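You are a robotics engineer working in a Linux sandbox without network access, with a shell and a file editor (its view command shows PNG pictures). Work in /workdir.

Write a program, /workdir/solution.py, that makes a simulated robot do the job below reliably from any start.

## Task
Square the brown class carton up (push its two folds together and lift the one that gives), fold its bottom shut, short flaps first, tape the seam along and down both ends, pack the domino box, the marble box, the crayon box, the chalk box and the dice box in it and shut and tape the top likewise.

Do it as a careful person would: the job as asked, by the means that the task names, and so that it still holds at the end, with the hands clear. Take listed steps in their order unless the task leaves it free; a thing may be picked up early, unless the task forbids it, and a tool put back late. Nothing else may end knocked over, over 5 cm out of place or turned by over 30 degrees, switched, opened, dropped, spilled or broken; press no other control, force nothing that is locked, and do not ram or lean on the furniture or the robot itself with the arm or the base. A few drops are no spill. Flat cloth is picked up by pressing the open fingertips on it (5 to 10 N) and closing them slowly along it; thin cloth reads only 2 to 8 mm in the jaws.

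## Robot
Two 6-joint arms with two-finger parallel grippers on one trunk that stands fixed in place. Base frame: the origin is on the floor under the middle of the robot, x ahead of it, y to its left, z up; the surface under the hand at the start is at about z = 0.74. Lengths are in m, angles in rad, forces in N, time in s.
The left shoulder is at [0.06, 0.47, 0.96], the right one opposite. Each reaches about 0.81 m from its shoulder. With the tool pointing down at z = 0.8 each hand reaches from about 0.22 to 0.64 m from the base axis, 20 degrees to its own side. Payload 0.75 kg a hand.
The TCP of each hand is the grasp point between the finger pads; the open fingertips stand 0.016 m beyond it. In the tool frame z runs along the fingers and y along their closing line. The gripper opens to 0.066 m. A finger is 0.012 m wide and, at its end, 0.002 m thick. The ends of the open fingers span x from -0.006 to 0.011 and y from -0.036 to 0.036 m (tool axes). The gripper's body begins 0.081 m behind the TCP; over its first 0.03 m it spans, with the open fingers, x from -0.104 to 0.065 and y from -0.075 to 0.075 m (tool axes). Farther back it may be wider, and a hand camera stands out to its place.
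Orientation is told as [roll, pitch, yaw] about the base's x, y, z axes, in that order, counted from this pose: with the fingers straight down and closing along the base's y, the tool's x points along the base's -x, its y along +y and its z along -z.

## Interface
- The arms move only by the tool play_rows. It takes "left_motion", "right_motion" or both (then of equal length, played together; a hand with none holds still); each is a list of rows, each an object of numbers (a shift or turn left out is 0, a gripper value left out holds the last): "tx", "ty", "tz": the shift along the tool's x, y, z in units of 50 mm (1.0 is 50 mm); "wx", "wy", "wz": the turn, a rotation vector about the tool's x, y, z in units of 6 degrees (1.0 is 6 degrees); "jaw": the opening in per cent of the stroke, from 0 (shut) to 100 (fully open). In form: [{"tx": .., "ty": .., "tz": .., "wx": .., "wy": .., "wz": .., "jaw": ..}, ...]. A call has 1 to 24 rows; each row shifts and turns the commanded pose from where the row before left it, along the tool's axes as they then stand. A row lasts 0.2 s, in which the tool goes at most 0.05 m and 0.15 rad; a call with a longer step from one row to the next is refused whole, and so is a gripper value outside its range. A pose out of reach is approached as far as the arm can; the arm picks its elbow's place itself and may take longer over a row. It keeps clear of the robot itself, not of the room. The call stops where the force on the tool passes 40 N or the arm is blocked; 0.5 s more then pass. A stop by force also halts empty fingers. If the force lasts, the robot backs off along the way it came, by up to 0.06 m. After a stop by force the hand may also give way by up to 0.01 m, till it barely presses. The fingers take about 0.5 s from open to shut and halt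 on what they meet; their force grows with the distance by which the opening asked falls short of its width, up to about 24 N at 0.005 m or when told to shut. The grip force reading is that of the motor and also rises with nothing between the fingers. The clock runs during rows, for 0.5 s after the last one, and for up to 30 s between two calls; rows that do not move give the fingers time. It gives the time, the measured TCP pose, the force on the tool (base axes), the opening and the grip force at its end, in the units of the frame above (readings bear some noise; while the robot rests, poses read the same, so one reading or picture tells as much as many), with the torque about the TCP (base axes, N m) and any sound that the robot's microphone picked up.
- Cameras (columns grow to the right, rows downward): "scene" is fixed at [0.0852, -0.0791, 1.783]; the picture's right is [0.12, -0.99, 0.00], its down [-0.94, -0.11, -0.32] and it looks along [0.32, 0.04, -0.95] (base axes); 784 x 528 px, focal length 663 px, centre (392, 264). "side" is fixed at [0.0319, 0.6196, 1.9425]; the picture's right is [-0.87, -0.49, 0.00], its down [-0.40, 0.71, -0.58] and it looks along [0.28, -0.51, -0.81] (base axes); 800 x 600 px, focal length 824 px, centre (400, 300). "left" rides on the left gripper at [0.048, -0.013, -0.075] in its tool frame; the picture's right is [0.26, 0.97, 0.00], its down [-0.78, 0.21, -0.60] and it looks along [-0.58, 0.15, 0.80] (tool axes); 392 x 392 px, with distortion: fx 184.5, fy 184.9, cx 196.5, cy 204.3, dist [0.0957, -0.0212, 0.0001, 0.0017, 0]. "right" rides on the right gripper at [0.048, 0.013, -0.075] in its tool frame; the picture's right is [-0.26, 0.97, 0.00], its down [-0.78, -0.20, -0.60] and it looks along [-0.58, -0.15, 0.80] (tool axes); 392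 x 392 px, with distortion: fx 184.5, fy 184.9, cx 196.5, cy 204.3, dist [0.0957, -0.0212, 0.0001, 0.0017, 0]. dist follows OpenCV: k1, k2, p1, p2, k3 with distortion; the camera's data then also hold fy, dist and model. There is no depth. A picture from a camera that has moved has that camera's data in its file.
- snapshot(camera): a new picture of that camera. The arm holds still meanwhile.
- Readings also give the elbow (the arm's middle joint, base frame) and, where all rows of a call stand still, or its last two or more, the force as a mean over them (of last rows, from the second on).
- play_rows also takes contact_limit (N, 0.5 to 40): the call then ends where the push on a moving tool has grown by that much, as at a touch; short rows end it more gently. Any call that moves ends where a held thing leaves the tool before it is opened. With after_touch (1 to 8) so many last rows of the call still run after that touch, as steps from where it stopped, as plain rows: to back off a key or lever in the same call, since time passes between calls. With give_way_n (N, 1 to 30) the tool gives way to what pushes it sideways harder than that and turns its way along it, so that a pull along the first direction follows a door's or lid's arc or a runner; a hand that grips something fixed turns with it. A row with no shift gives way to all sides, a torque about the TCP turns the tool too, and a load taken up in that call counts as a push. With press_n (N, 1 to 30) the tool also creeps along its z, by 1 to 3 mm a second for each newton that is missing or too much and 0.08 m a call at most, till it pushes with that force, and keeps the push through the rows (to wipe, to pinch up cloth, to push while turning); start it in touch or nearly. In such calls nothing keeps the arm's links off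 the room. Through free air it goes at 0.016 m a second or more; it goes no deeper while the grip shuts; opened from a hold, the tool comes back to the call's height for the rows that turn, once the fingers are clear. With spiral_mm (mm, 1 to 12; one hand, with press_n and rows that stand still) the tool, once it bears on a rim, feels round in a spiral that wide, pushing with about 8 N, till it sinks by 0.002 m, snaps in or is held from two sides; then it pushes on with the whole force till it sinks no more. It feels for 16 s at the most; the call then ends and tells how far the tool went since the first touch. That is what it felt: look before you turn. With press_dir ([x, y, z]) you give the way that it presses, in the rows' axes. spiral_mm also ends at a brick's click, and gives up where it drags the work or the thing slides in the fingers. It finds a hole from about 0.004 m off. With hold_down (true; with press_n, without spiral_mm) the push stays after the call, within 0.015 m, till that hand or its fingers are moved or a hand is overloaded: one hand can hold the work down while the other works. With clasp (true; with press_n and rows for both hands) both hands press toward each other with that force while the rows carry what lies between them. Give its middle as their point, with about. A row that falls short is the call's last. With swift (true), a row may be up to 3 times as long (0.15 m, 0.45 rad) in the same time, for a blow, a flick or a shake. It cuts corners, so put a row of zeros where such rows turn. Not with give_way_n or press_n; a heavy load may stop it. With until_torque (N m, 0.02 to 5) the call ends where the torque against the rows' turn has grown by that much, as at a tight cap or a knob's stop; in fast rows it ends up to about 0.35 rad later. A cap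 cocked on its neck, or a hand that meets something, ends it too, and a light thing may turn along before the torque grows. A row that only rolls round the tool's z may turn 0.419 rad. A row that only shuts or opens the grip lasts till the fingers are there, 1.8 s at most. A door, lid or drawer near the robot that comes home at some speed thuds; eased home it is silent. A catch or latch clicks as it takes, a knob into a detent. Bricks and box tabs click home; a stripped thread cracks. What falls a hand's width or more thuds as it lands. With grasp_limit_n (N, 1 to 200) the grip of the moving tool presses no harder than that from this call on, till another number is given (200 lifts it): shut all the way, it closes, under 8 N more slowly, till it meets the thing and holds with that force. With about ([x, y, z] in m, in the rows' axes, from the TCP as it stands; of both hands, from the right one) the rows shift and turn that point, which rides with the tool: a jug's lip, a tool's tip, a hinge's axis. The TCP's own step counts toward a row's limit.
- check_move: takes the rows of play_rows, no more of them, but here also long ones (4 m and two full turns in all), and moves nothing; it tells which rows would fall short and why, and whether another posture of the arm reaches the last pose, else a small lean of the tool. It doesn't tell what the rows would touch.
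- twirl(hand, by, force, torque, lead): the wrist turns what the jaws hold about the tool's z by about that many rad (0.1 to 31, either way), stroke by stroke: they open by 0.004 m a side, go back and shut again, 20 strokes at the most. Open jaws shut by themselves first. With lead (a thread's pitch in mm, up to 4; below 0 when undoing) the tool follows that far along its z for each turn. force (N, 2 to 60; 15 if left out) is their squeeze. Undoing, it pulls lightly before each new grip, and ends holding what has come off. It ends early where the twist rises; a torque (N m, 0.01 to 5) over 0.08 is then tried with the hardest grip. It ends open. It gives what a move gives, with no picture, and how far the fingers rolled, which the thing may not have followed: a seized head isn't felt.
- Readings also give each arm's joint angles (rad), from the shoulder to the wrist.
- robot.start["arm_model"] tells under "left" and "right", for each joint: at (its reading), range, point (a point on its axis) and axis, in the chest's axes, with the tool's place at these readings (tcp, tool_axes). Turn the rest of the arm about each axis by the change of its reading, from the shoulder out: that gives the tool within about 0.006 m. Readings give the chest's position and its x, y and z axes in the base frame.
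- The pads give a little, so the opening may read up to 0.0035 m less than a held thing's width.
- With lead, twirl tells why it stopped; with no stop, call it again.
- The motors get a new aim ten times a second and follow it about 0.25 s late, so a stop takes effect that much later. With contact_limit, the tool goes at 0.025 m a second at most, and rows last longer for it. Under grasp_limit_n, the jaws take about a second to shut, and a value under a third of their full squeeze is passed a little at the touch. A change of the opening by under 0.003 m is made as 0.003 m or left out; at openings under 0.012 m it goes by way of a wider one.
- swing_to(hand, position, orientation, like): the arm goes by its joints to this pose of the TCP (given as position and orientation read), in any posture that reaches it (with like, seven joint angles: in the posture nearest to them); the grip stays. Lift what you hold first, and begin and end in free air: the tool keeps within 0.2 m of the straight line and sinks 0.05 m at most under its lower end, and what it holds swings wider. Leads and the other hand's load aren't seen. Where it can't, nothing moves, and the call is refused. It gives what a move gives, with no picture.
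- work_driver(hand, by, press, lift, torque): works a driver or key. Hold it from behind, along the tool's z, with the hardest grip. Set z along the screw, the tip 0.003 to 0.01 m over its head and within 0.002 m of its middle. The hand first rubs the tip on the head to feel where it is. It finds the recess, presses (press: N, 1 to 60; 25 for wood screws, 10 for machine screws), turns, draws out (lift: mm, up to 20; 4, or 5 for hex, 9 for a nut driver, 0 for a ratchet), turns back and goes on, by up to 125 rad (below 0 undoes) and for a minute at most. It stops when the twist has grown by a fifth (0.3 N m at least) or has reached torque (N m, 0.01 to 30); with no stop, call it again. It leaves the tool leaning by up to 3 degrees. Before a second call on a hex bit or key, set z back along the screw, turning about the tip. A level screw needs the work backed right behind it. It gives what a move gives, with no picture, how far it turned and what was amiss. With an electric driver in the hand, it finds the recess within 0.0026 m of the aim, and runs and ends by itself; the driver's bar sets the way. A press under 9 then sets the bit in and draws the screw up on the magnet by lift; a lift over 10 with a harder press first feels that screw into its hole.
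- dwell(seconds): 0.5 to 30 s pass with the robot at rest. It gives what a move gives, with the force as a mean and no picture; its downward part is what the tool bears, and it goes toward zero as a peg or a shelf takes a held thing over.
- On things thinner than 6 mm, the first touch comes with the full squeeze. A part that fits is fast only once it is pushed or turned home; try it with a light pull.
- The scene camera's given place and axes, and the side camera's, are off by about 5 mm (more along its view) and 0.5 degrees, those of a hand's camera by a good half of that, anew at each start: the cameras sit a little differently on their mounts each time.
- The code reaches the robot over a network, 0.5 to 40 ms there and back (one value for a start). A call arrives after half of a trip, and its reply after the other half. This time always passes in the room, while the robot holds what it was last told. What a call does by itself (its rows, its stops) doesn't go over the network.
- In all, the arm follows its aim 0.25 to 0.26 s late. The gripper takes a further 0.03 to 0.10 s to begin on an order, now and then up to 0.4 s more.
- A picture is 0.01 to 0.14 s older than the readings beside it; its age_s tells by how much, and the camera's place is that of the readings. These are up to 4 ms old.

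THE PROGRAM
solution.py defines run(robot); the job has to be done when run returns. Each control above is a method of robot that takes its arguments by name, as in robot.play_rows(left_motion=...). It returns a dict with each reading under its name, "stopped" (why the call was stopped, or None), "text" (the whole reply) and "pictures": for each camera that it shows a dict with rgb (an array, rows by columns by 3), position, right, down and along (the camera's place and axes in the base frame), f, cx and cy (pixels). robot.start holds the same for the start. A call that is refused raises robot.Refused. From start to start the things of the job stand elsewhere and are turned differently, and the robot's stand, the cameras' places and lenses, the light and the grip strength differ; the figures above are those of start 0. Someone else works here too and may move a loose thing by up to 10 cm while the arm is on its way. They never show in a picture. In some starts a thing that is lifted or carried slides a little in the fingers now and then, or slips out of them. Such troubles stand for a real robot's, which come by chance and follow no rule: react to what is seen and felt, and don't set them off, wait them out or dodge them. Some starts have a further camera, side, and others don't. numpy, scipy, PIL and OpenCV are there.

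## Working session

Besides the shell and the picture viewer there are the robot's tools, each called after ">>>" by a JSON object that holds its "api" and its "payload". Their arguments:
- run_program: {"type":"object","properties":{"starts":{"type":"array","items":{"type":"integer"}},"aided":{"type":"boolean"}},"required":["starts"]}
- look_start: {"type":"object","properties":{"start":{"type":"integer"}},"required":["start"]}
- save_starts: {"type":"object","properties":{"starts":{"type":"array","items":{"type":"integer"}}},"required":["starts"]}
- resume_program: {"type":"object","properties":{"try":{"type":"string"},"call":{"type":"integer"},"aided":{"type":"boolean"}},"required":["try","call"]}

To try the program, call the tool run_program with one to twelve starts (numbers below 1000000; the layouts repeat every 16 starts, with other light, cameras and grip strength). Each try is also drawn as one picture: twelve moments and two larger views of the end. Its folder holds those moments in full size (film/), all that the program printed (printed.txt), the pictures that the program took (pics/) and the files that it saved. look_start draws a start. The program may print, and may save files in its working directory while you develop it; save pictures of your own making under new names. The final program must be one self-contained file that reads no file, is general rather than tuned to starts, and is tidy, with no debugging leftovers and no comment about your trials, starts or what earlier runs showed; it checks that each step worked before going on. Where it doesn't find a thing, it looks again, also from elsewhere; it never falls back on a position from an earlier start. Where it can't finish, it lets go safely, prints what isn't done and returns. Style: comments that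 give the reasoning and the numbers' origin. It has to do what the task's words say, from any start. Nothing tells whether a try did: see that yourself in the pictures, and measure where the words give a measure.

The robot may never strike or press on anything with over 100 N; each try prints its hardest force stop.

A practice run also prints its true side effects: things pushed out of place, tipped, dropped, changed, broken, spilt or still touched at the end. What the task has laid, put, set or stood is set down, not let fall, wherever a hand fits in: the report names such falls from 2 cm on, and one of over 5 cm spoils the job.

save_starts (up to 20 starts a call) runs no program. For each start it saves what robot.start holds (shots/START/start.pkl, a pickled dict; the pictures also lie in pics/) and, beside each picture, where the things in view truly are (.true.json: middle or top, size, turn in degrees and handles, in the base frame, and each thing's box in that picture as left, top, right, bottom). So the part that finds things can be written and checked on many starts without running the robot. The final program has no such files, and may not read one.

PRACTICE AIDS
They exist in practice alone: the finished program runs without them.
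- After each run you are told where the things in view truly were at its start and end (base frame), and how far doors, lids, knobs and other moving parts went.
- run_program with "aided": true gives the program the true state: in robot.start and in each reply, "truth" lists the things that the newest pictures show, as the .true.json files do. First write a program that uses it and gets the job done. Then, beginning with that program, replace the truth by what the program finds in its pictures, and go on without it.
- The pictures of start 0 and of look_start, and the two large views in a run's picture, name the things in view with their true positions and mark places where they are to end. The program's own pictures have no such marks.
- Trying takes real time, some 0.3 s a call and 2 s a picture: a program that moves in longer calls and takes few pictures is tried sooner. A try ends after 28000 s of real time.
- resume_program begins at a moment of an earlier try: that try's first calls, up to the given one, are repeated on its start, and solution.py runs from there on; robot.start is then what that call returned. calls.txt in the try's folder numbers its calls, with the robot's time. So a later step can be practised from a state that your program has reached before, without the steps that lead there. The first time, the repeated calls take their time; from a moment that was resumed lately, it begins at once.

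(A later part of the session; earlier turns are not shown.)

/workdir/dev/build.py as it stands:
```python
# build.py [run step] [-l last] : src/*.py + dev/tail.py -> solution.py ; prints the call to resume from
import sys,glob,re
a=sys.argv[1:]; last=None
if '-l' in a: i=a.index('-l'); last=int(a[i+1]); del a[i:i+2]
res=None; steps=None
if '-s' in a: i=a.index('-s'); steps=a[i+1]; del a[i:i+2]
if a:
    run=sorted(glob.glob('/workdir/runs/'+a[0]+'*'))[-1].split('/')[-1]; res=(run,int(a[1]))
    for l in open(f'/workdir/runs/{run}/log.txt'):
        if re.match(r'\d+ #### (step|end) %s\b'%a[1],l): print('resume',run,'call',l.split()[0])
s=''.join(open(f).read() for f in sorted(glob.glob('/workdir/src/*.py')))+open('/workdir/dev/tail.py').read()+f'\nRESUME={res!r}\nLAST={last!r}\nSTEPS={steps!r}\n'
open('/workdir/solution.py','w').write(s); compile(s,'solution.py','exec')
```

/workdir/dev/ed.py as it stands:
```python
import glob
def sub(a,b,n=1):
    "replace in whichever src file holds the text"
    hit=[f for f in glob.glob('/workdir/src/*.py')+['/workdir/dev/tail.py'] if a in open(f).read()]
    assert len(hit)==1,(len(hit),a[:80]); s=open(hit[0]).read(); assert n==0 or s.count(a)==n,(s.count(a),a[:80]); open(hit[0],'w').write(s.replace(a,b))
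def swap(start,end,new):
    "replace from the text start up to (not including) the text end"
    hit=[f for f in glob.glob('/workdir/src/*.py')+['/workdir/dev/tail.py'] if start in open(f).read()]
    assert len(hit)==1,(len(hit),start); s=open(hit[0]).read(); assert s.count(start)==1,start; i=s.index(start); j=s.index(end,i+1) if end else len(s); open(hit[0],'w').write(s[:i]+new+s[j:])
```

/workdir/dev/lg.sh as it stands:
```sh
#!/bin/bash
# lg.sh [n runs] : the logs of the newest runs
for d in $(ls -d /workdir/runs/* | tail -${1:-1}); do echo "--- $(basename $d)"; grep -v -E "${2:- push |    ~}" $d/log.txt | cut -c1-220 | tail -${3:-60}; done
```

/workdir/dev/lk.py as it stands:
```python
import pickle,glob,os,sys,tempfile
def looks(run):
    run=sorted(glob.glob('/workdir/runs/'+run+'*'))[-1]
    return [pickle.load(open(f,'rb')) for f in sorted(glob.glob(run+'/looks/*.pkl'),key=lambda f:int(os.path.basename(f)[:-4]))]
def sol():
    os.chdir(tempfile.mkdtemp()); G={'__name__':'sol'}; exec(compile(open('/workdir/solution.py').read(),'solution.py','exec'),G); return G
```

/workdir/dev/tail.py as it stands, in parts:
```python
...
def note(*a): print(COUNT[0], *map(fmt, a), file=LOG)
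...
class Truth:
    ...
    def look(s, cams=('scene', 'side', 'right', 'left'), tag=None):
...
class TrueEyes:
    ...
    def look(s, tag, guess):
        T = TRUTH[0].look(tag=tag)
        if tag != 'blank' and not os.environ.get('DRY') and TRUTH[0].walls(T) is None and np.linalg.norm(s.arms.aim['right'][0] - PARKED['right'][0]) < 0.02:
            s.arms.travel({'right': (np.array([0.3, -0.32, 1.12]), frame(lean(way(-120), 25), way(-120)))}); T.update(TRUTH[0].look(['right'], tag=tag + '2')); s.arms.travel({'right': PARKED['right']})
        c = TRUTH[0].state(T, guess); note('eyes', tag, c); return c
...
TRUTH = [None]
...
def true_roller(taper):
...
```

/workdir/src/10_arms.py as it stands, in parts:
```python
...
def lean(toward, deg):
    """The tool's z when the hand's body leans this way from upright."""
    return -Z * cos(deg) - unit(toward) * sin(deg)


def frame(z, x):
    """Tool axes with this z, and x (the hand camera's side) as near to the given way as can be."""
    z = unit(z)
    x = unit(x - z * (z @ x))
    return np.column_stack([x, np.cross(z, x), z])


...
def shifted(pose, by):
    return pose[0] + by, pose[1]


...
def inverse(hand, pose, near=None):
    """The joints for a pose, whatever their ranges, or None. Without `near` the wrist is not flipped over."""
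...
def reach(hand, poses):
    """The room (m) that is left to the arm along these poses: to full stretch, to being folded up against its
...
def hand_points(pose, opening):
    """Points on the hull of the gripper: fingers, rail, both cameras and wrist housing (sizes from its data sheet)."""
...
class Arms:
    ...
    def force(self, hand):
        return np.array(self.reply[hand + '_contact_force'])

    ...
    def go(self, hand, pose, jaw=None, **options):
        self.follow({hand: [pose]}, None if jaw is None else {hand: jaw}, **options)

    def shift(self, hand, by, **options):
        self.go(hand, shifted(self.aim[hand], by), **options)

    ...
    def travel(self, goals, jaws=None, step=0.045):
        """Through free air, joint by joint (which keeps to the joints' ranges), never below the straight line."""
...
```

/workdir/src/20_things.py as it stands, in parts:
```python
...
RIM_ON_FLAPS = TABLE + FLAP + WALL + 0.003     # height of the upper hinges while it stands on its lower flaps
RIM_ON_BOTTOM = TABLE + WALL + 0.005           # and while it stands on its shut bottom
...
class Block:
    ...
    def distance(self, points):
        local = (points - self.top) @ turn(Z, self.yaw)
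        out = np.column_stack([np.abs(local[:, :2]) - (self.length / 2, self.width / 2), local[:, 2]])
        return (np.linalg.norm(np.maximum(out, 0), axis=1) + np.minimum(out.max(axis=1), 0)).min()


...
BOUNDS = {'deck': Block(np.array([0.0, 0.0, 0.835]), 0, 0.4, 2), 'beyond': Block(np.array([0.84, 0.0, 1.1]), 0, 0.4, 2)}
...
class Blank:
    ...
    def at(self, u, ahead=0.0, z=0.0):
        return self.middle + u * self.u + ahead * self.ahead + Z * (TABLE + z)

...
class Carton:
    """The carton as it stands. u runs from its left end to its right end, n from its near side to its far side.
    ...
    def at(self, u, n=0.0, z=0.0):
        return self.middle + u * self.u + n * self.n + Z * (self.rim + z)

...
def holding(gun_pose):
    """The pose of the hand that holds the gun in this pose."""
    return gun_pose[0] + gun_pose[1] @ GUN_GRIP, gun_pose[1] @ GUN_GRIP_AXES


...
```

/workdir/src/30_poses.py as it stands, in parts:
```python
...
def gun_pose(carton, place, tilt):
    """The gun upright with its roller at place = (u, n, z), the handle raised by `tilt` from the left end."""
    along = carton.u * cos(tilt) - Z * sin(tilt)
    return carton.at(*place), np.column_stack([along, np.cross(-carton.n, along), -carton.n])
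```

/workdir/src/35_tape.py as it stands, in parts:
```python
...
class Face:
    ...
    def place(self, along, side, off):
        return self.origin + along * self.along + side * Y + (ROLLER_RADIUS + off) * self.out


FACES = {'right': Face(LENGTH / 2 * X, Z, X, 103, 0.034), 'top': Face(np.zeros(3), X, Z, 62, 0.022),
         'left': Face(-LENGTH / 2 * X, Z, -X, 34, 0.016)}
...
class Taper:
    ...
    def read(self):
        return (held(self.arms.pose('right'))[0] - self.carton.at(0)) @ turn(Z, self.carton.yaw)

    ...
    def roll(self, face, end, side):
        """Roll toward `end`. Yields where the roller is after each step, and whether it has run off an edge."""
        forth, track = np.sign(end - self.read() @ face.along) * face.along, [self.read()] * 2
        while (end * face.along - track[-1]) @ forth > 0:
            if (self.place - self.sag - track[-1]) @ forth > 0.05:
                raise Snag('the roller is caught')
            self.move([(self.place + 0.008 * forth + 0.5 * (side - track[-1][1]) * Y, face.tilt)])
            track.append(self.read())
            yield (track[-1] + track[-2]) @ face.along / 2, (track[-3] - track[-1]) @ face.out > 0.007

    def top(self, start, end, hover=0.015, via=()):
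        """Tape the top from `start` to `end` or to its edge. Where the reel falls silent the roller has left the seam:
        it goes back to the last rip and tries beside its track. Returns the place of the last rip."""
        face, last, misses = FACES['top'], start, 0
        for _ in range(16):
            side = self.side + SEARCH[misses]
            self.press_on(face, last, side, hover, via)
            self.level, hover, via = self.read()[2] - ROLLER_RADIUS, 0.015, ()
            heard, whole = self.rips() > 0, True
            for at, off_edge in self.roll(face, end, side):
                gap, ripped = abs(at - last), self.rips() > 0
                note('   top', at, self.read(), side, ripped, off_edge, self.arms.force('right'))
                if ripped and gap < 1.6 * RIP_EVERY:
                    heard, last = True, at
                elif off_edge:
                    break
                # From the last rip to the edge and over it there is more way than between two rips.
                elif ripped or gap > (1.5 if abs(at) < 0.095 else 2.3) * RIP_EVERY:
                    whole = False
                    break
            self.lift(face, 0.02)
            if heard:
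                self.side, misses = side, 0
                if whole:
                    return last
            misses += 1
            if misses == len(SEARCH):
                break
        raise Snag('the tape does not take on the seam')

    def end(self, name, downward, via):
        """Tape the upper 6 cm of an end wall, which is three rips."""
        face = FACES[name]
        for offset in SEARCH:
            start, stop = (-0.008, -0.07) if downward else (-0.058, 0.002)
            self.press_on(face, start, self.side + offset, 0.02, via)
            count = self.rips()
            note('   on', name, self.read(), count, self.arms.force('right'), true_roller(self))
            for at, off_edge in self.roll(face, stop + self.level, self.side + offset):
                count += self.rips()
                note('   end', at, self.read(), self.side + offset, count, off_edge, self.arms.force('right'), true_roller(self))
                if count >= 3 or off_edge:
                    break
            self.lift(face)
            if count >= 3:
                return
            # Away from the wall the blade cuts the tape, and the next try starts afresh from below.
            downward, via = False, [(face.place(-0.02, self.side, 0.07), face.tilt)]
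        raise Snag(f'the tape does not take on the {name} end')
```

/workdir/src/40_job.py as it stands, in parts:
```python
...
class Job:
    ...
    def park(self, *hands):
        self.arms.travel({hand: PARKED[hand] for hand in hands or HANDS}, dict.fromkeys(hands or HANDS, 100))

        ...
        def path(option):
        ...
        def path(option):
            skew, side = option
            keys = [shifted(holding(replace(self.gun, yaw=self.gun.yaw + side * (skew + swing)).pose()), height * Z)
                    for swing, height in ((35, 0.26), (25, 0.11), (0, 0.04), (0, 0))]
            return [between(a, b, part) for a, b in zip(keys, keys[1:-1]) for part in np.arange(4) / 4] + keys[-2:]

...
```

```bash
cd /workdir && python3 - <<'E'
import sys; sys.path.insert(0,'/workdir/dev')
from ed import *
sub("""            if count >= 3:
                return""","""            if count >= 2:
                return""")
sub("self.place + 0.008 * forth","self.place + (0.008 if face is FACES['top'] else 0.004) * forth")
sub("(-0.008, -0.07) if downward else (-0.058, 0.002)","(-0.008, -0.07) if downward else (-0.058, 0.025)")
sub("                if count >= 3 or off_edge:","                if off_edge:")
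sub("note('   top', at, self.read(), side, ripped, off_edge, self.arms.force('right'))","note('   top', at, self.read(), side, ripped, off_edge, self.arms.force('right'), true_roller(self) if ripped else '')")
E
cat >> dev/tail.py <<'E'

def look_ends(j):
    c = j.carton
    for h, s in (('right', 1), ('left', -1)):
        p = c.at(s * 0.19, 0, 0.06), frame(lean(s * c.u, 25), -s * c.u)
        for l in (25, 15, 5, -5):
            p = c.at(s * 0.2, 0, 0.03), frame(lean(s * c.u, l), -s * c.u)
            if reach(h, [p]) > 0.005: break
        j.arms.travel({h: shifted(p, 0.06 * Z)}); j.arms.go(h, p); TRUTH[0].look([h], tag='end'); j.arms.shift(h, 0.08 * Z); j.park(h)
E
python3 dev/build.py 078 8 -s "j.tape();look_ends(j)"
```

```text
resume 078_start12 call 267
```

>>> {"api": "resume_program", "payload": {"try": "078_start12", "call": 267, "aided": true}}

```text
start 12: the program ran to its end; ended at 699 s after 492 calls; force stops 0; side effects: class carton back bottom is still touched; class gun is still touched; picture: runs/079_start12/film.png
truly, at the start (base frame, m): domino box middle [0.512, 0.089, 0.767], turned 15.0 degrees; brown class carton inside top [0.352, -0.153, 0.828], turned -101.0 degrees; marble box middle [0.389, 0.036, 0.768], turned 8.0 degrees; crayon box middle [0.355, 0.203, 0.763], turned 10.0 degrees; chalk box middle [0.492, 0.187, 0.762], turned 17.0 degrees; dice box middle [0.375, 0.119, 0.765], turned 14.0 degrees; brown class carton left wall middle [0.402, -0.128, 0.749], turned to 2.0 degrees (shut 90.0, open 0.0); brown class carton left bottom flap middle [0.314, -0.11, 0.749], turned to 0.0 degrees (shut 90.0, open 0.0); brown class carton front bottom flap middle [0.304, -0.144, 0.742], turned to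 0.0 degrees (shut 90.0, open 0.0); brown class carton left top flap middle [0.491, -0.145, 0.749], turned to 0.0 degrees (shut 90.0, open 0.0); brown class carton back wall middle [0.363, -0.329, 0.752], turned to 178.0 degrees (shut 90.0, open 0.0); brown class carton front top flap middle [0.488, -0.18, 0.742], turned to 0.0 degrees (shut 90.0, open 0.0); brown class carton back bottom flap middle [0.27, -0.31, 0.752], turned to 0.0 degrees (shut 90.0, open 0.0); brown class carton back top flap middle [0.455, -0.347, 0.752], turned to 0.0 degrees (shut 90.0, open 0.0); brown class carton right wall middle [0.356, -0.363, 0.745], turned to 2.0 degrees (shut 90.0, open 0.0); brown class carton right bottom flap middle [0.267, -0.346, 0.745], turned to -0.0 degrees (shut 90.0, open 0.0)
truly, at the end (base frame, m): brown class carton middle [0.347, -0.225, 0.876], turned -35.0 degrees; domino box middle [0.512, 0.089, 0.767], turned 15.0 degrees; brown class carton inside top [0.397, -0.154, 0.921], turned -35.0 degrees; marble box middle [0.389, 0.036, 0.768], turned 7.0 degrees; crayon box middle [0.355, 0.203, 0.763], turned 10.0 degrees; chalk box middle [0.492, 0.187, 0.762], turned 17.0 degrees; dice box middle [0.375, 0.119, 0.765], turned 14.0 degrees; brown class carton back bottom flap middle [0.422, -0.118, 0.927], turned to 89.5 degrees (shut 90.0, open 0.0); brown class carton back wall middle [0.447, -0.083, 0.876], turned to 89.6 degrees (shut 90.0, open 0.0); blue tape gun middle [0.184, -0.061, 1.078], turned -35.0 degrees; brown class carton left bottom flap middle [0.333, -0.108, 0.923], turned to 89.7 degrees (shut 90.0, open 0.0); brown class carton right bottom flap middle [0.461, -0.199, 0.923], turned to 89.7 degrees (shut 90.0, open 0.0);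 brown class carton front bottom flap middle [0.372, -0.19, 0.927], turned to 89.7 degrees (shut 90.0, open 0.0); brown class carton left wall middle [0.298, -0.083, 0.876], turned to 90.4 degrees (shut 90.0, open 0.0); brown class carton back top flap middle [0.444, -0.086, 0.783], turned to 5.3 degrees (shut 90.0, open 0.0); brown class carton right wall middle [0.496, -0.224, 0.876], turned to 90.4 degrees (shut 90.0, open 0.0)
truly, parts that move: brown class carton left wall turns from 90 (shut) to 0 (open) degrees: 2 at the start, 2 to 92.1 on the way, 90.4 at the end; brown class carton left bottom flap turns from 90 (shut) to 0 (open) degrees: 0 at the start, -0.7 to 130.2 on the way, 89.7 at the end; brown class carton front bottom flap turns from 90 (shut) to 0 (open) degrees: 0 at the start, -20.3 to 90.3 on the way, 89.7 at the end; brown class carton left top flap turns from 90 (shut) to 0 (open) degrees: 0 at the start, -0.9 to 0 on the way, -0.7 at the end; brown class carton back wall turns from 90 (shut) to 0 (open) degrees: 178 at the start, 87.8 to 178 on the way, 89.6 at the end; brown class carton front top flap turns from 90 (shut) to 0 (open) degrees: 0 at the start, -1.6 to 2.3 on the way, -0.4 at the end; brown class carton back bottom flap turns from 90 (shut) to 0 (open) degrees: 0 at the start, -19.4 to 90.3 on the way, 89.5 at the end; brown class carton back top flap turns from 90 (shut) to 0 (open) degrees: 0 at the start, -0.8 to 17.5 on the way, 5.3 at the end
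failed 0 Snag('the tape does not take on the left end')
```

```bash
cd /workdir; dev/lg.sh 1 "    ~|heard" 120
```

```text
--- 079_start12
497    end 0.009 [-0.142  0.01   0.011] 0.010 0 False [-1.8  2.  -7. ] true [-0.136 -0.002 -0.018] tilt 43
499    end 0.013 [-0.142  0.01   0.014] 0.010 0 False [-2.   1.7 -6.1] true [-0.136 -0.004 -0.013] tilt 43
501    end 0.017 [-0.142  0.01   0.019] 0.010 0 False [-2.3  1.2 -6.6] true [-0.135 -0.003 -0.008] tilt 42
503    end 0.021 [-0.143  0.011  0.023] 0.010 0 False [-1.5  3.  -5.9] true [-0.135 -0.001 -0.005] tilt 42
505    end 0.026 [-0.141  0.01   0.029] 0.010 0 False [-1.7  2.6 -4.5] true [-0.135 -0.003  0.002] tilt 42
507    end 0.033 [-0.135  0.009  0.036] 0.010 0 True [-0.5  1.2 -4.2] true [-0.128 -0.004  0.008] tilt 41
514    on left [-0.143 -0.007 -0.048] 0 [-3.3  4.6 -4.4] true [-0.136 -0.022 -0.078] tilt 43
516    end -0.046 [-0.143 -0.007 -0.045] -0.010 0 False [-2.1  4.3 -5.5] true [-0.137 -0.022 -0.075] tilt 43
518    end -0.044 [-0.143 -0.007 -0.043] -0.010 0 False [-1.8  4.  -5.2] true [-0.137 -0.021 -0.072] tilt 43
520    end -0.041 [-0.142 -0.009 -0.039] -0.010 0 False [-1.2  4.4 -5.8] true [-0.136 -0.024 -0.07 ] tilt 43
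522    end -0.038 [-0.142 -0.011 -0.037] -0.010 0 False [-1.7  2.6 -6.7] true [-0.137 -0.025 -0.067] tilt 43
524    end -0.035 [-0.143 -0.011 -0.033] -0.010 0 False [-1.9  2.6 -6.6] true [-0.137 -0.026 -0.062] tilt 43
526    end -0.031 [-0.143 -0.011 -0.029] -0.010 0 False [-1.5  1.7 -5.9] true [-0.136 -0.024 -0.059] tilt 43
528    end -0.027 [-0.143 -0.01  -0.024] -0.010 0 False [-2.1  2.  -6.7] true [-0.137 -0.025 -0.054] tilt 43
530    end -0.023 [-0.143 -0.01  -0.021] -0.010 0 False [-1.3  1.5 -7.3] true [-0.136 -0.024 -0.051] tilt 43
532    end -0.019 [-0.143 -0.01  -0.017] -0.010 0 False [-1.1  2.8 -6.4] true [-0.136 -0.024 -0.047] tilt 43
534    end -0.015 [-0.143 -0.01  -0.012] -0.010 0 False [-1.5  2.7 -6.3] true [-0.138 -0.023 -0.043] tilt 43
536    end -0.011 [-0.143 -0.01  -0.009] -0.010 0 False [-1.6  2.2 -6.2] true [-0.136 -0.023 -0.039] tilt 43
538    end -0.007 [-0.143 -0.01  -0.005] -0.010 0 False [-2.4  3.  -5.7] true [-0.135 -0.025 -0.034] tilt 43
540    end -0.003 [-0.143 -0.01  -0.001] -0.010 0 False [-0.9  1.8 -5.6] true [-0.136 -0.023 -0.031] tilt 43
542    end 0.001 [-0.143 -0.01   0.003] -0.010 0 False [-1.8  2.3 -7.2] true [-0.135 -0.025 -0.026] tilt 43
544    end 0.005 [-0.143 -0.01   0.007] -0.010 0 False [-2.6  0.9 -6.4] true [-0.136 -0.023 -0.023] tilt 43
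546    end 0.010 [-0.143 -0.009  0.013] -0.010 0 False [-0.9  3.1 -6.6] true [-0.135 -0.023 -0.016] tilt 42
548    end 0.014 [-0.143 -0.01   0.015] -0.010 0 False [-2.   2.9 -5.8] true [-0.136 -0.025 -0.014] tilt 43
550    end 0.017 [-0.143 -0.01   0.018] -0.010 0 False [-1.1  2.8 -5.5] true [-0.136 -0.025 -0.011] tilt 43
552    end 0.021 [-0.143 -0.01   0.023] -0.010 0 False [-1.4  2.3 -6.1] true [-0.136 -0.025 -0.006] tilt 43
554    end 0.025 [-0.142 -0.01   0.028] -0.010 0 False [-2.5  2.  -5.3] true [-0.136 -0.025 -0.001] tilt 43
556    end 0.032 [-0.137 -0.011  0.036] -0.010 0 False [-0.9  1.5 -4.8] true [-0.13  -0.023  0.006] tilt 41
558    end 0.038 [-0.133 -0.01   0.039] -0.010 0 True [-0.5  0.  -5.9] true [-0.126 -0.022  0.011] tilt 41
565    on left [-0.142  0.021 -0.047] 0 [-2.5  4.  -4.8] true [-0.136  0.008 -0.076] tilt 43
567    end -0.047 [-0.142  0.021 -0.046] 0.020 0 False [-1.9  3.  -5. ] true [-0.135  0.008 -0.075] tilt 42
569    end -0.045 [-0.142  0.022 -0.044] 0.020 0 False [-2.5  1.8 -6. ] true [-0.137  0.008 -0.075] tilt 43
571    end -0.043 [-0.142  0.021 -0.041] 0.020 0 False [-0.8  2.9 -6.2] true [-0.136  0.007 -0.071] tilt 43
573    end -0.039 [-0.141  0.021 -0.038] 0.020 0 False [-1.6  2.7 -6.5] true [-0.138  0.007 -0.068] tilt 43
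575    end -0.035 [-0.142  0.02  -0.033] 0.020 0 False [-1.5  2.1 -6.5] true [-0.137  0.005 -0.063] tilt 43
577    end -0.031 [-0.142  0.019 -0.03 ] 0.020 0 False [-1.9  1.4 -5.8] true [-0.136  0.006 -0.06 ] tilt 43
579    end -0.028 [-0.142  0.019 -0.026] 0.020 0 False [-2.2  1.8 -6.5] true [-0.136  0.005 -0.055] tilt 43
581    end -0.024 [-0.142  0.02  -0.022] 0.020 0 False [-2.1  1.4 -5. ] true [-0.136  0.008 -0.051] tilt 43
583    end -0.019 [-0.142  0.021 -0.017] 0.020 0 False [-1.5  1.9 -7.2] true [-0.134  0.007 -0.045] tilt 42
585    end -0.016 [-0.142  0.021 -0.014] 0.020 0 False [-1.4  2.4 -6.1] true [-0.136  0.007 -0.042] tilt 43
587    end -0.011 [-0.142  0.02  -0.009] 0.020 0 False [-1.7  2.7 -7.7] true [-0.136  0.007 -0.037] tilt 43
589    end -0.008 [-0.142  0.02  -0.006] 0.020 0 False [-0.7  2.1 -6.8] true [-0.136  0.005 -0.035] tilt 43
591    end -0.005 [-0.142  0.02  -0.003] 0.020 0 False [-1.2  3.7 -6. ] true [-0.136  0.008 -0.032] tilt 43
593    end -0.001 [-0.142  0.02   0.001] 0.020 0 False [-1.8  3.5 -7.1] true [-0.136  0.005 -0.027] tilt 43
595    end 0.004 [-0.142  0.021  0.007] 0.020 0 False [-1.7  1.6 -5.9] true [-0.136  0.007 -0.021] tilt 43
597    end 0.008 [-0.142  0.02   0.01 ] 0.020 0 False [-2.2  2.2 -7.2] true [-0.137  0.006 -0.019] tilt 43
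599    end 0.012 [-0.142  0.02   0.014] 0.020 0 False [-1.6  2.8 -5.9] true [-0.137  0.006 -0.015] tilt 43
601    end 0.016 [-0.142  0.021  0.018] 0.020 0 False [-0.3  2.6 -6.2] true [-0.137  0.008 -0.009] tilt 43
603    end 0.020 [-0.142  0.02   0.022] 0.020 0 False [-1.8  2.8 -6.3] true [-0.137  0.006 -0.006] tilt 43
605    end 0.026 [-0.141  0.021  0.03 ] 0.020 0 False [-0.6  1.4 -4.6] true [-0.133  0.006  0.003] tilt 41
607    end 0.033 [-0.135  0.02   0.036] 0.020 0 True [ 0.1  0.2 -6.2] true [-0.129  0.005  0.007] tilt 41
614    on left [-0.143 -0.019 -0.047] 0 [-2.1  4.3 -4.2] true [-0.135 -0.035 -0.077] tilt 42
616    end -0.047 [-0.143 -0.019 -0.047] -0.020 0 False [-2.2  4.1 -5.7] true [-0.135 -0.035 -0.077] tilt 42
618    end -0.046 [-0.143 -0.019 -0.045] -0.020 0 False [-1.4  1.7 -6.8] true [-0.138 -0.032 -0.075] tilt 43
620    end -0.043 [-0.143 -0.019 -0.04 ] -0.020 0 False [-1.2  1.6 -6.1] true [-0.136 -0.033 -0.071] tilt 43
622    end -0.039 [-0.143 -0.019 -0.037] -0.020 0 False [-2.   2.5 -6.5] true [-0.137 -0.034 -0.068] tilt 43
624    end -0.035 [-0.143 -0.019 -0.033] -0.020 0 False [-2.8  1.7 -5.5] true [-0.135 -0.035 -0.062] tilt 43
626    end -0.031 [-0.143 -0.02  -0.029] -0.020 0 False [-1.7  2.7 -6. ] true [-0.137 -0.035 -0.059] tilt 43
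628    end -0.027 [-0.143 -0.02  -0.025] -0.020 0 False [-1.8  2.  -6.3] true [-0.135 -0.034 -0.055] tilt 43
630    end -0.023 [-0.143 -0.02  -0.021] -0.020 0 False [-1.6  1.7 -6.4] true [-0.135 -0.034 -0.051] tilt 43
632    end -0.018 [-0.143 -0.02  -0.016] -0.020 0 False [-1.   2.9 -5.3] true [-0.136 -0.035 -0.045] tilt 43
634    end -0.014 [-0.143 -0.02  -0.012] -0.020 0 False [-1.1  3.  -5.8] true [-0.136 -0.035 -0.042] tilt 43
636    end -0.010 [-0.142 -0.02  -0.008] -0.020 0 False [-1.9  2.7 -6.3] true [-0.138 -0.034 -0.039] tilt 43
638    end -0.007 [-0.143 -0.02  -0.005] -0.020 0 False [-1.4  2.3 -5.4] true [-0.138 -0.034 -0.036] tilt 43
640    end -0.003 [-0.143 -0.02  -0.001] -0.020 0 False [-2.1  1.7 -6.3] true [-0.138 -0.034 -0.032] tilt 43
642    end 0.001 [-0.143 -0.02   0.003] -0.020 0 False [-1.6  1.6 -6.1] true [-0.137 -0.033 -0.027] tilt 43
644    end 0.005 [-0.143 -0.02   0.007] -0.020 0 False [-1.6  3.  -6.7] true [-0.135 -0.033 -0.022] tilt 42
646    end 0.009 [-0.143 -0.02   0.011] -0.020 0 False [-1.6  2.7 -5.8] true [-0.137 -0.035 -0.018] tilt 43
648    end 0.013 [-0.143 -0.02   0.015] -0.020 0 False [-1.3  2.  -5.5] true [-0.137 -0.035 -0.014] tilt 43
650    end 0.017 [-0.143 -0.019  0.019] -0.020 0 False [-1.7  2.3 -6. ] true [-0.137 -0.035 -0.01 ] tilt 43
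652    end 0.021 [-0.143 -0.019  0.023] -0.020 0 False [-1.   1.6 -6.1] true [-0.135 -0.035 -0.005] tilt 42
654    end 0.026 [-0.142 -0.019  0.029] -0.020 0 False [-1.   2.1 -5.2] true [-0.134 -0.033  0.001] tilt 42
656    end 0.033 [-0.136 -0.021  0.036] -0.020 0 False [-0.2  1.4 -4.7] true [-0.129 -0.036  0.007] tilt 41
664    on left [-0.142  0.031 -0.048] 0 [-2.7  4.9 -5.5] true [-0.136  0.016 -0.078] tilt 42
666    end -0.047 [-0.142  0.031 -0.046] 0.030 0 False [-2.1  4.3 -6.2] true [-0.137  0.016 -0.076] tilt 43
668    end -0.045 [-0.141  0.031 -0.044] 0.030 0 False [-1.8  3.4 -6.4] true [-0.137  0.016 -0.074] tilt 43
670    end -0.042 [-0.141  0.03  -0.041] 0.030 0 False [-2.3  1.9 -6.3] true [-0.136  0.015 -0.07 ] tilt 43
672    end -0.039 [-0.141  0.03  -0.037] 0.030 0 False [-3.3  1.2 -6.2] true [-0.136  0.015 -0.066] tilt 43
674    end -0.035 [-0.141  0.03  -0.033] 0.030 0 False [-0.3  1.8 -7.3] true [-0.137  0.016 -0.062] tilt 43
676    end -0.031 [-0.141  0.03  -0.028] 0.030 0 False [-1.5  2.4 -6.5] true [-0.136  0.015 -0.057] tilt 43
678    end -0.027 [-0.141  0.03  -0.025] 0.030 0 False [-1.2  2.2 -6.3] true [-0.136  0.015 -0.054] tilt 43
680    end -0.023 [-0.141  0.03  -0.021] 0.030 0 False [-1.9  2.  -5.8] true [-0.137  0.016 -0.051] tilt 43
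682    end -0.019 [-0.142  0.03  -0.017] 0.030 0 False [-1.4  1.6 -6.5] true [-0.137  0.016 -0.046] tilt 43
684    end -0.015 [-0.141  0.031 -0.013] 0.030 0 False [-0.7  2.7 -5.6] true [-0.137  0.015 -0.043] tilt 43
686    end -0.012 [-0.141  0.03  -0.01 ] 0.030 0 False [-1.5  2.6 -5.6] true [-0.136  0.015 -0.038] tilt 43
688    end -0.008 [-0.142  0.03  -0.006] 0.030 0 False [-0.8  2.4 -5.1] true [-0.136  0.013 -0.035] tilt 43
690    end -0.004 [-0.141  0.03  -0.002] 0.030 0 False [-0.9  2.2 -5.6] true [-0.136  0.015 -0.03 ] tilt 43
692    end 0.001 [-0.142  0.03   0.003] 0.030 0 False [-1.   2.3 -7.6] true [-0.137  0.015 -0.026] tilt 43
694    end 0.005 [-0.141  0.031  0.007] 0.030 0 False [-1.4  2.  -5.9] true [-0.138  0.016 -0.022] tilt 43
696    end 0.009 [-0.142  0.031  0.011] 0.030 0 False [-1.5  2.  -6.1] true [-0.136  0.016 -0.017] tilt 42
698    end 0.013 [-0.141  0.031  0.015] 0.030 0 False [-1.7  2.6 -6.1] true [-0.136  0.016 -0.013] tilt 42
700    end 0.017 [-0.142  0.03   0.019] 0.030 0 False [-1.5  1.7 -6.8] true [-0.135  0.014 -0.008] tilt 42
702    end 0.021 [-0.142  0.03   0.023] 0.030 0 False [-1.4  2.2 -6.3] true [-0.137  0.014 -0.006] tilt 43
704    end 0.026 [-0.14   0.03   0.029] 0.030 0 False [-1.3  1.5 -3.8] true [-0.135  0.015  0.   ] tilt 42
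706    end 0.032 [-0.135  0.029  0.035] 0.030 0 True [-0.6  1.5 -5.6] true [-0.129  0.016  0.007] tilt 41
713    on left [-0.143 -0.029 -0.048] 0 [-3.5  4.9 -3.8] true [-0.136 -0.045 -0.079] tilt 43
715    end -0.047 [-0.143 -0.028 -0.047] -0.030 0 False [-1.4  3.7 -5. ] true [-0.136 -0.044 -0.077] tilt 43
717    end -0.046 [-0.143 -0.029 -0.045] -0.030 0 False [-1.5  3.5 -5.9] true [-0.138 -0.043 -0.076] tilt 43
719    end -0.043 [-0.143 -0.029 -0.042] -0.030 0 False [-1.4  1.7 -6.9] true [-0.138 -0.045 -0.072] tilt 43
721    end -0.040 [-0.143 -0.03  -0.038] -0.030 0 False [-1.9  2.6 -6.1] true [-0.137 -0.046 -0.068] tilt 43
723    end -0.036 [-0.143 -0.03  -0.033] -0.030 0 False [-1.8  2.2 -6.5] true [-0.136 -0.047 -0.064] tilt 43
725    end -0.032 [-0.143 -0.03  -0.03 ] -0.030 0 False [-1.9  1.7 -7.1] true [-0.138 -0.048 -0.061] tilt 44
727    end -0.029 [-0.143 -0.031 -0.027] -0.030 0 False [-1.5  2.8 -6.7] true [-0.138 -0.048 -0.058] tilt 44
729    end -0.024 [-0.143 -0.03  -0.022] -0.030 0 False [-2.   1.1 -6.1] true [-0.136 -0.047 -0.052] tilt 43
731    end -0.020 [-0.143 -0.03  -0.017] -0.030 0 False [-1.6  2.2 -6.6] true [-0.135 -0.046 -0.047] tilt 42
733    end -0.016 [-0.143 -0.029 -0.014] -0.030 0 False [-1.9  1.9 -6.2] true [-0.135 -0.047 -0.042] tilt 42
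735    end -0.012 [-0.143 -0.03  -0.01 ] -0.030 0 False [-1.6  2.6 -5.3] true [-0.137 -0.046 -0.039] tilt 43
737    end -0.008 [-0.143 -0.031 -0.006] -0.030 0 False [-2.1  2.4 -7.5] true [-0.136 -0.047 -0.035] tilt 43
739    end -0.003 [-0.143 -0.03  -0.001] -0.030 0 False [-1.9  2.  -5.6] true [-0.137 -0.047 -0.031] tilt 43
741    end 0.001 [-0.143 -0.03   0.002] -0.030 0 False [-0.9  1.6 -6.4] true [-0.137 -0.047 -0.028] tilt 43
743    end 0.004 [-0.143 -0.03   0.007] -0.030 0 False [-1.1  1.2 -7.5] true [-0.137 -0.047 -0.023] tilt 43
745    end 0.009 [-0.143 -0.029  0.011] -0.030 0 False [-2.7  2.5 -6.8] true [-0.136 -0.045 -0.019] tilt 42
747    end 0.012 [-0.143 -0.03   0.014] -0.030 0 False [-0.9  1.7 -5.9] true [-0.135 -0.047 -0.014] tilt 42
749    end 0.016 [-0.143 -0.03   0.019] -0.030 0 False [-1.7  2.6 -6.3] true [-0.137 -0.047 -0.011] tilt 43
751    end 0.021 [-0.143 -0.029  0.023] -0.030 0 False [-0.5  1.6 -5.8] true [-0.136 -0.045 -0.007] tilt 42
753    end 0.026 [-0.142 -0.03   0.029] -0.030 0 False [-2.2  2.4 -5.7] true [-0.136 -0.045 -0.001] tilt 42
755    end 0.031 [-0.139 -0.03   0.034] -0.030 0 False [ 0.4  1.5 -5.2] true [-0.13  -0.046  0.006] tilt 41
757    end 0.036 [-0.137 -0.03   0.038] -0.030 0 False [ 0.8  1.2 -4.9] true [-0.13  -0.046  0.009] tilt 41
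758 FAILED Snag('the tape does not take on the left end') end:713 < tape:1142 < <lambda>:1 < run:1302
759 == failed t=699 C(0.397,-0.154 y-35.5 c90 L90 R90 N90 F90) rim 0.927 l miss [-3  4 -2] F [ 0  1 11] w 0.0000 r miss [5 1 4] F [ 0 -3 -6] w 0.0220
```

```bash
cd /workdir && awk '$1<470' runs/079*/log.txt | grep -v "    ~\|heard: rip" | awk '{k=$2" "$7$8$9; if ($2=="end") {c=$0; sub(/.*\] -?0\.0[0-9]+ /,"",c); split(c,a," "); if (a[1]!=last || a[2]=="True") print; last=a[1]} else if ($2=="top") { if ($0 ~ /True/) print } else print}' | cut -c1-150 | head -50; rm -f runs/079*/pics/*side*
```

```text
267 #### step 0 <lambda> t=434
275 sag [0.    0.    0.007]
284    top 0.079 [ 0.085 -0.001  0.023] 0.000 True False [0.6 1.2 6.5] true [0.085 0.014 0.015] tilt 61
287    top 0.098 [ 0.102 -0.002  0.022] 0.000 True False [-1.7  0.   4.4] true [0.104 0.011 0.014] tilt 60
290    top 0.129 [ 0.133 -0.01   0.007] 0.000 False True [-0.1 -1.8 -4.9] 
292 == first t=465 C(0.418,-0.164 y-33.5 c90 L90 R90 N88 F90) rim 0.926 l miss [ -3  -1 -17] F [ 1 -3 13] w 0.0655 r miss [3 2 4] F [-3 -2 -6] w 0.021
293   !! heard: snap
301    on right [ 0.117 -0.004 -0.047] 0 [10.  -0.8 -4. ] true [ 0.135  0.003 -0.069] tilt 95
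311    end -0.027 [ 0.117 -0.    -0.025] 0.000 1 False [ 3.  -3.3 -5.6] true [ 0.134  0.007 -0.047] tilt 94
315    end -0.016 [ 0.117  0.    -0.013] 0.000 2 False [ 0.9 -3.8 -6.7] true [ 0.136  0.007 -0.035] tilt 93
323    end 0.003 [0.117 0.    0.005] 0.000 3 False [-1.1 -3.8 -6.2] true [ 0.136  0.007 -0.017] tilt 93
331    end 0.021 [0.114 0.002 0.024] 0.000 4 False [-0.2 -2.6 -4.8] true [0.134 0.007 0.003] tilt 93
337    end 0.035 [0.086 0.008 0.039] 0.000 4 True [-3.9  0.6 -6.6] true [0.098 0.009 0.019] tilt 99
339 == right end t=490 C(0.417,-0.164 y-33.4 c90 L90 R90 N88 F90) rim 0.926 l miss [ -3  -2 -17] F [-1 -2 12] w 0.0655 r miss [-1  1  1] F [-5  0 -7] 
340   !! heard: snap
350    top 0.088 [ 0.083 -0.001  0.018] 0.000 True False [2.1 1.8 3.4] true [0.097 0.013 0.014] tilt 56
354    top 0.063 [ 0.059 -0.     0.017] 0.000 True False [3.5 2.  2.7] true [0.076 0.011 0.014] tilt 55
357    top 0.048 [ 0.044 -0.001  0.017] 0.000 True False [2.5 2.  2.8] true [0.058 0.01  0.014] tilt 56
361    top 0.024 [ 0.02  -0.     0.016] 0.000 True False [0.9 0.8 2.3] true [0.036 0.007 0.013] tilt 55
371 == anchor t=517 C(0.395,-0.154 y-35.6 c90 L90 R90 N90 F90) rim 0.927 l miss [-1  4 -2] F [ 1  1 14] w 0.0000 r miss [2 1 4] F [ 0  0 -4] w 0.0217
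383    top -0.000 [-0.004 -0.002  0.02 ] 0.000 True False [-0.1 -0.9  1.6] true [0.033 0.009 0.014] tilt 56
386    top -0.017 [-0.021 -0.001  0.02 ] 0.000 True False [-0.2 -2.6  0.8] true [0.016 0.011 0.014] tilt 56
389    top -0.033 [-0.037 -0.     0.02 ] 0.000 True False [ 0.7 -2.7  0. ] true [-0.     0.01   0.014] tilt 56
393    top -0.056 [-0.06  0.    0.02] 0.000 True False [ 1.3 -3.2  1.3] true [-0.025  0.01   0.014] tilt 56
397    top -0.080 [-0.084  0.     0.02 ] 0.000 True False [ 0.  -1.2  1.6] true [-0.047  0.009  0.014] tilt 56
400    top -0.097 [-0.101 -0.     0.02 ] 0.000 True False [ 0.6 -2.   1.7] true [-0.065  0.009  0.015] tilt 56
404    top -0.119 [-0.123  0.     0.02 ] 0.000 True False [ 0.8 -2.8  2.3] true [-0.088  0.007  0.014] tilt 56
407    top -0.135 [-0.139  0.001  0.02 ] 0.000 True False [ 0.3 -2.2  2.2] true [-0.103  0.007  0.014] tilt 55
410    top -0.167 [-0.179 -0.004  0.008] 0.000 False True [ 0.4 -3.8 -5.3] 
418    on left [-0.145  0.002  0.003] 0 [-2.9  4.4 -4.4] true [-0.135  0.003 -0.025] tilt 42
420    end 0.000 [-0.145  0.    -0.002] 0.000 0 False [-2.9  5.1 -4. ] true [-0.135 -0.    -0.03 ] tilt 42
459   !! heard: snap
465    on left [-0.142  0.012 -0.047] 0 [-1.9  5.2 -3.8] true [-0.137 -0.001 -0.079] tilt 43
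```

```bash
cd /workdir && cat > /tmp/g.py <<'E'
import sys,json; sys.path.insert(0,'/workdir/dev')
from lk import *
G=sol(); globals().update(G)
for c in ((0.375,-0.165,-42),(0.395,-0.185,-37),(0.417,-0.165,-33),(0.37,-0.19,-30)):
  for rim in (RIM_ON_FLAPS,RIM_ON_BOTTOM):
    k=Carton(np.array([c[0],c[1],0]),c[2],rim); o=[]
    for t in (10,15,20,25,30,35):
        p=holding(gun_pose(k,FACES['left'].place(-0.03,0,-0.01),t)); q=inverse('right',p)
        o.append('%d: r%3.0f d%3.0f'%(t,1000*reach('right',[p]),1000*BOUNDS['deck'].distance(hand_points(p,0.022))))
    for t in (103,110,115):
        p=holding(gun_pose(k,FACES['right'].place(-0.04,0,0.02),t)); o.append('%d: r%3.0f'%(t,1000*reach('right',[p])))
    print(c,'%.2f'%rim,' | '.join(o))
E
python3 /tmp/g.py; awk '$1>=338 && $1<=372' runs/079*/log.txt | grep "~" | cut -c1-150
```

```text
(0.375, -0.165, -42) 0.93 10: r 77 d 63 | 15: r 82 d 84 | 20: r 87 d105 | 25: r 93 d126 | 30: r 99 d146 | 35: r106 d166 | 103: r107 | 110: r 90 | 115: r 79
(0.375, -0.165, -42) 0.85 10: r 52 d-18 | 15: r 69 d  3 | 20: r 86 d 24 | 25: r102 d 45 | 30: r115 d 65 | 35: r126 d 85 | 103: r135 | 110: r122 | 115: r108
(0.395, -0.185, -37) 0.93 10: r118 d 63 | 15: r133 d 84 | 20: r142 d105 | 25: r147 d126 | 30: r151 d146 | 35: r156 d166 | 103: r 70 | 110: r 50 | 115: r 36
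(0.395, -0.185, -37) 0.85 10: r 83 d-18 | 15: r 99 d  3 | 20: r116 d 24 | 25: r132 d 45 | 30: r149 d 65 | 35: r165 d 85 | 103: r103 | 110: r 79 | 115: r 63
(0.417, -0.165, -33) 0.93 10: r125 d 63 | 15: r140 d 84 | 20: r154 d105 | 25: r158 d126 | 30: r161 d146 | 35: r164 d166 | 103: r 32 | 110: r 11 | 115: r -3
(0.417, -0.165, -33) 0.85 10: r 89 d-18 | 15: r105 d  3 | 20: r122 d 24 | 25: r138 d 45 | 30: r154 d 65 | 35: r169 d 85 | 103: r 63 | 110: r 38 | 115: r 21
(0.37, -0.19, -30) 0.93 10: r127 d 63 | 15: r136 d 84 | 20: r146 d105 | 25: r157 d126 | 30: r168 d146 | 35: r179 d166 | 103: r 64 | 110: r 42 | 115: r 27
(0.37, -0.19, -30) 0.85 10: r102 d-18 | 15: r120 d  3 | 20: r137 d 24 | 25: r154 d 45 | 30: r171 d 65 | 35: r188 d 85 | 103: r 97 | 110: r 71 | 115: r 53
338     ~ r t=489.5 at [ 0.599 -0.261  1.154] miss [-1  1  1] rot [ 0 -1  0] bias [0 0 0] F [-5  0 -7] w 0.0223 q [ 0.2  0.6  0.5  0.7  1.5 -0.6]
340     ~ r t=492.7 at [ 0.46  -0.177  1.151] miss [-1 -4 11] rot [ 0 -2  0] bias [0 0 0] F [ 4  3 -3] w 0.0217 q [ 0.7 -0.   1.5 -0.1  0.8 -0.5]
341     ~ r t=493.4 at [ 0.464 -0.182  1.151] miss [-1 -2 11] rot [ 0 -2  1] bias [0 0 0] F [ 2  2 -3] w 0.0217 q [ 0.7 -0.   1.5 -0.1  0.8 -0.5]
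342     ~ r t=494.3 at [ 0.465 -0.18   1.147] miss [-1 -3  2] rot [ 0 -1  0] bias [0 0 0] F [2 2 1] w 0.0217 q [ 0.7 -0.   1.6 -0.1  0.7 -0.5]
343     ~ r t=495.1 at [ 0.464 -0.181  1.146] miss [-2 -2  2] rot [0 0 0] bias [0 0 0] F [2 2 0] w 0.0217 q [ 0.7 -0.1  1.6 -0.1  0.7 -0.5]
344     ~ r t=496.0 at [ 0.459 -0.181  1.14 ] miss [ 0 -2 -6] rot [ 0  1 -1] bias [0 0 0] F [2 2 6] w 0.0217 q [ 0.7 -0.1  1.6 -0.1  0.7 -0.5]
345     ~ r t=496.7 at [ 0.456 -0.18   1.139] miss [  1  -3 -12] rot [ 0  2 -2] bias [0 0 0] F [1 2 8] w 0.0217 q [ 0.7 -0.1  1.7 -0.2  0.7 -0.5]
346     ~ r t=497.4 at [ 0.45  -0.178  1.136] miss [-1 -2 -9] rot [ 1  2 -2] bias [0 0 0] F [2 2 5] w 0.0217 q [ 0.7 -0.1  1.7 -0.2  0.7 -0.4]
347     ~ r t=498.1 at [ 0.445 -0.175  1.134] miss [-3 -1 -7] rot [ 1  2 -2] bias [0 0 0] F [1 2 5] w 0.0220 q [ 0.7 -0.1  1.7 -0.2  0.7 -0.4]
348     ~ r t=498.9 at [ 0.439 -0.171  1.133] miss [-4  0 -6] rot [ 2  2 -2] bias [0 0 0] F [2 2 4] w 0.0220 q [ 0.7 -0.1  1.7 -0.3  0.7 -0.4]
349     ~ r t=499.6 at [ 0.432 -0.165  1.132] miss [-3 -1 -6] rot [ 2  2 -1] bias [0 0 0] F [2 2 3] w 0.0220 q [ 0.8 -0.1  1.7 -0.3  0.7 -0.3]
351     ~ r t=500.3 at [ 0.426 -0.162  1.132] miss [-3  0 -5] rot [ 2  2 -2] bias [0 0 0] F [3 2 3] w 0.0220 q [ 0.8 -0.1  1.7 -0.3  0.7 -0.3]
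352     ~ r t=501.1 at [ 0.419 -0.156  1.131] miss [-3 -1 -5] rot [ 2  2 -2] bias [0 0 0] F [2 1 3] w 0.0220 q [ 0.8 -0.1  1.7 -0.3  0.7 -0.3]
353     ~ r t=501.8 at [ 0.412 -0.151  1.131] miss [-3 -1 -5] rot [ 2  2 -2] bias [0 0 0] F [4 2 3] w 0.0220 q [ 0.8 -0.1  1.7 -0.4  0.7 -0.2]
355     ~ r t=502.5 at [ 0.407 -0.147  1.131] miss [-4  0 -4] rot [ 2  2 -2] bias [0 0 0] F [3 2 3] w 0.0220 q [ 0.9 -0.1  1.7 -0.4  0.7 -0.2]
356     ~ r t=503.2 at [ 0.399 -0.143  1.131] miss [-3  0 -4] rot [ 2  2 -2] bias [0 0 0] F [2 2 3] w 0.0220 q [ 0.9 -0.1  1.7 -0.4  0.7 -0.2]
358     ~ r t=504.0 at [ 0.393 -0.138  1.13 ] miss [-3  0 -4] rot [ 2  2 -1] bias [0 0 0] F [2 2 3] w 0.0220 q [ 0.9 -0.1  1.7 -0.4  0.7 -0.1]
359     ~ r t=504.7 at [ 0.386 -0.134  1.13 ] miss [-3  0 -3] rot [ 2  2 -2] bias [0 0 0] F [2 2 3] w 0.0220 q [ 0.9 -0.1  1.7 -0.5  0.7 -0.1]
360     ~ r t=505.4 at [ 0.38 -0.13  1.13] miss [-3  0 -4] rot [ 2  2 -2] bias [0 0 0] F [1 1 2] w 0.0220 q [ 1.  -0.1  1.7 -0.5  0.8 -0.1]
362     ~ r t=506.8 at [ 0.374 -0.132  1.163] miss [2 2 6] rot [ 0 -1  1] bias [0 0 0] F [-1 -2 -5] w 0.0217 q [ 1.  -0.1  1.6 -0.4  0.9 -0.1]
363     ~ l t=507.9 at [ 0.308 -0.113  0.964] miss [-1 -1 28] rot [-3  0  0] bias [0 0 0] F [ 2 -4 -1] w 0.0658 q [ 1.3  0.7  1.1 -0.6  0.9  0.9]
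364     ~ l t=511.2 at [ 0.384 -0.013  0.97 ] miss [ 2 -4  9] rot [-2  1  0] bias [0 0 0] F [-2  2  0] w 0.0000 q [ 0.8  0.4  1.5  0.8  0.7 -2. ]
365     ~ l t=512.4 at [ 0.43  -0.084  0.942] miss [-1 -4 12] rot [-1  1  0] bias [0 0 0] F [-3  2  0] w 0.0000 q [ 0.8  0.8  1.   0.7  0.8 -1.8]
366     ~ l t=513.1 at [ 0.431 -0.087  0.951] miss [-1 -1  2] rot [-1  0  0] bias [-1 -4  9] F [-2  3  1] w 0.0000 q [ 0.8  0.8  0.9  0.7  0.8 -1.8]
367     ~ l t=514.2 at [ 0.431 -0.089  0.942] miss [-1  1 -3] rot [0 0 0] bias [-1 -4  9] F [0 0 2] w 0.0000 q [ 0.8  0.8  1.   0.7  0.8 -1.8]
368     ~ l t=515.3 at [ 0.431 -0.092  0.941] miss [-1  3 -2] rot [1 1 0] bias [-1 -4 -3] F [ 2 -1 11] w 0.0000 q [ 0.8  0.8  1.   0.7  0.8 -1.9]
369     ~ l t=516.0 at [ 0.431 -0.092  0.941] miss [-2  4 -2] rot [2 1 0] bias [-1 -4 -6] F [ 0  1 11] w 0.0000 q [ 0.8  0.8  1.   0.7  0.8 -1.9]
370     ~ l t=516.9 at [ 0.431 -0.093  0.94 ] miss [-1  4 -2] rot [2 1 0] bias [ -1  -4 -10] F [ 1  1 14] w 0.0000 q [ 0.8  0.8  1.   0.8  0.8 -1.9]
372     ~ r t=517.6 at [ 0.387 -0.139  1.164] miss [ 3  2 -1] rot [ 0 -1  1] bias [0 0 0] F [-1 -1 -4] w 0.0217 q [ 0.9 -0.1  1.6 -0.4  0.9 -0.1]
```

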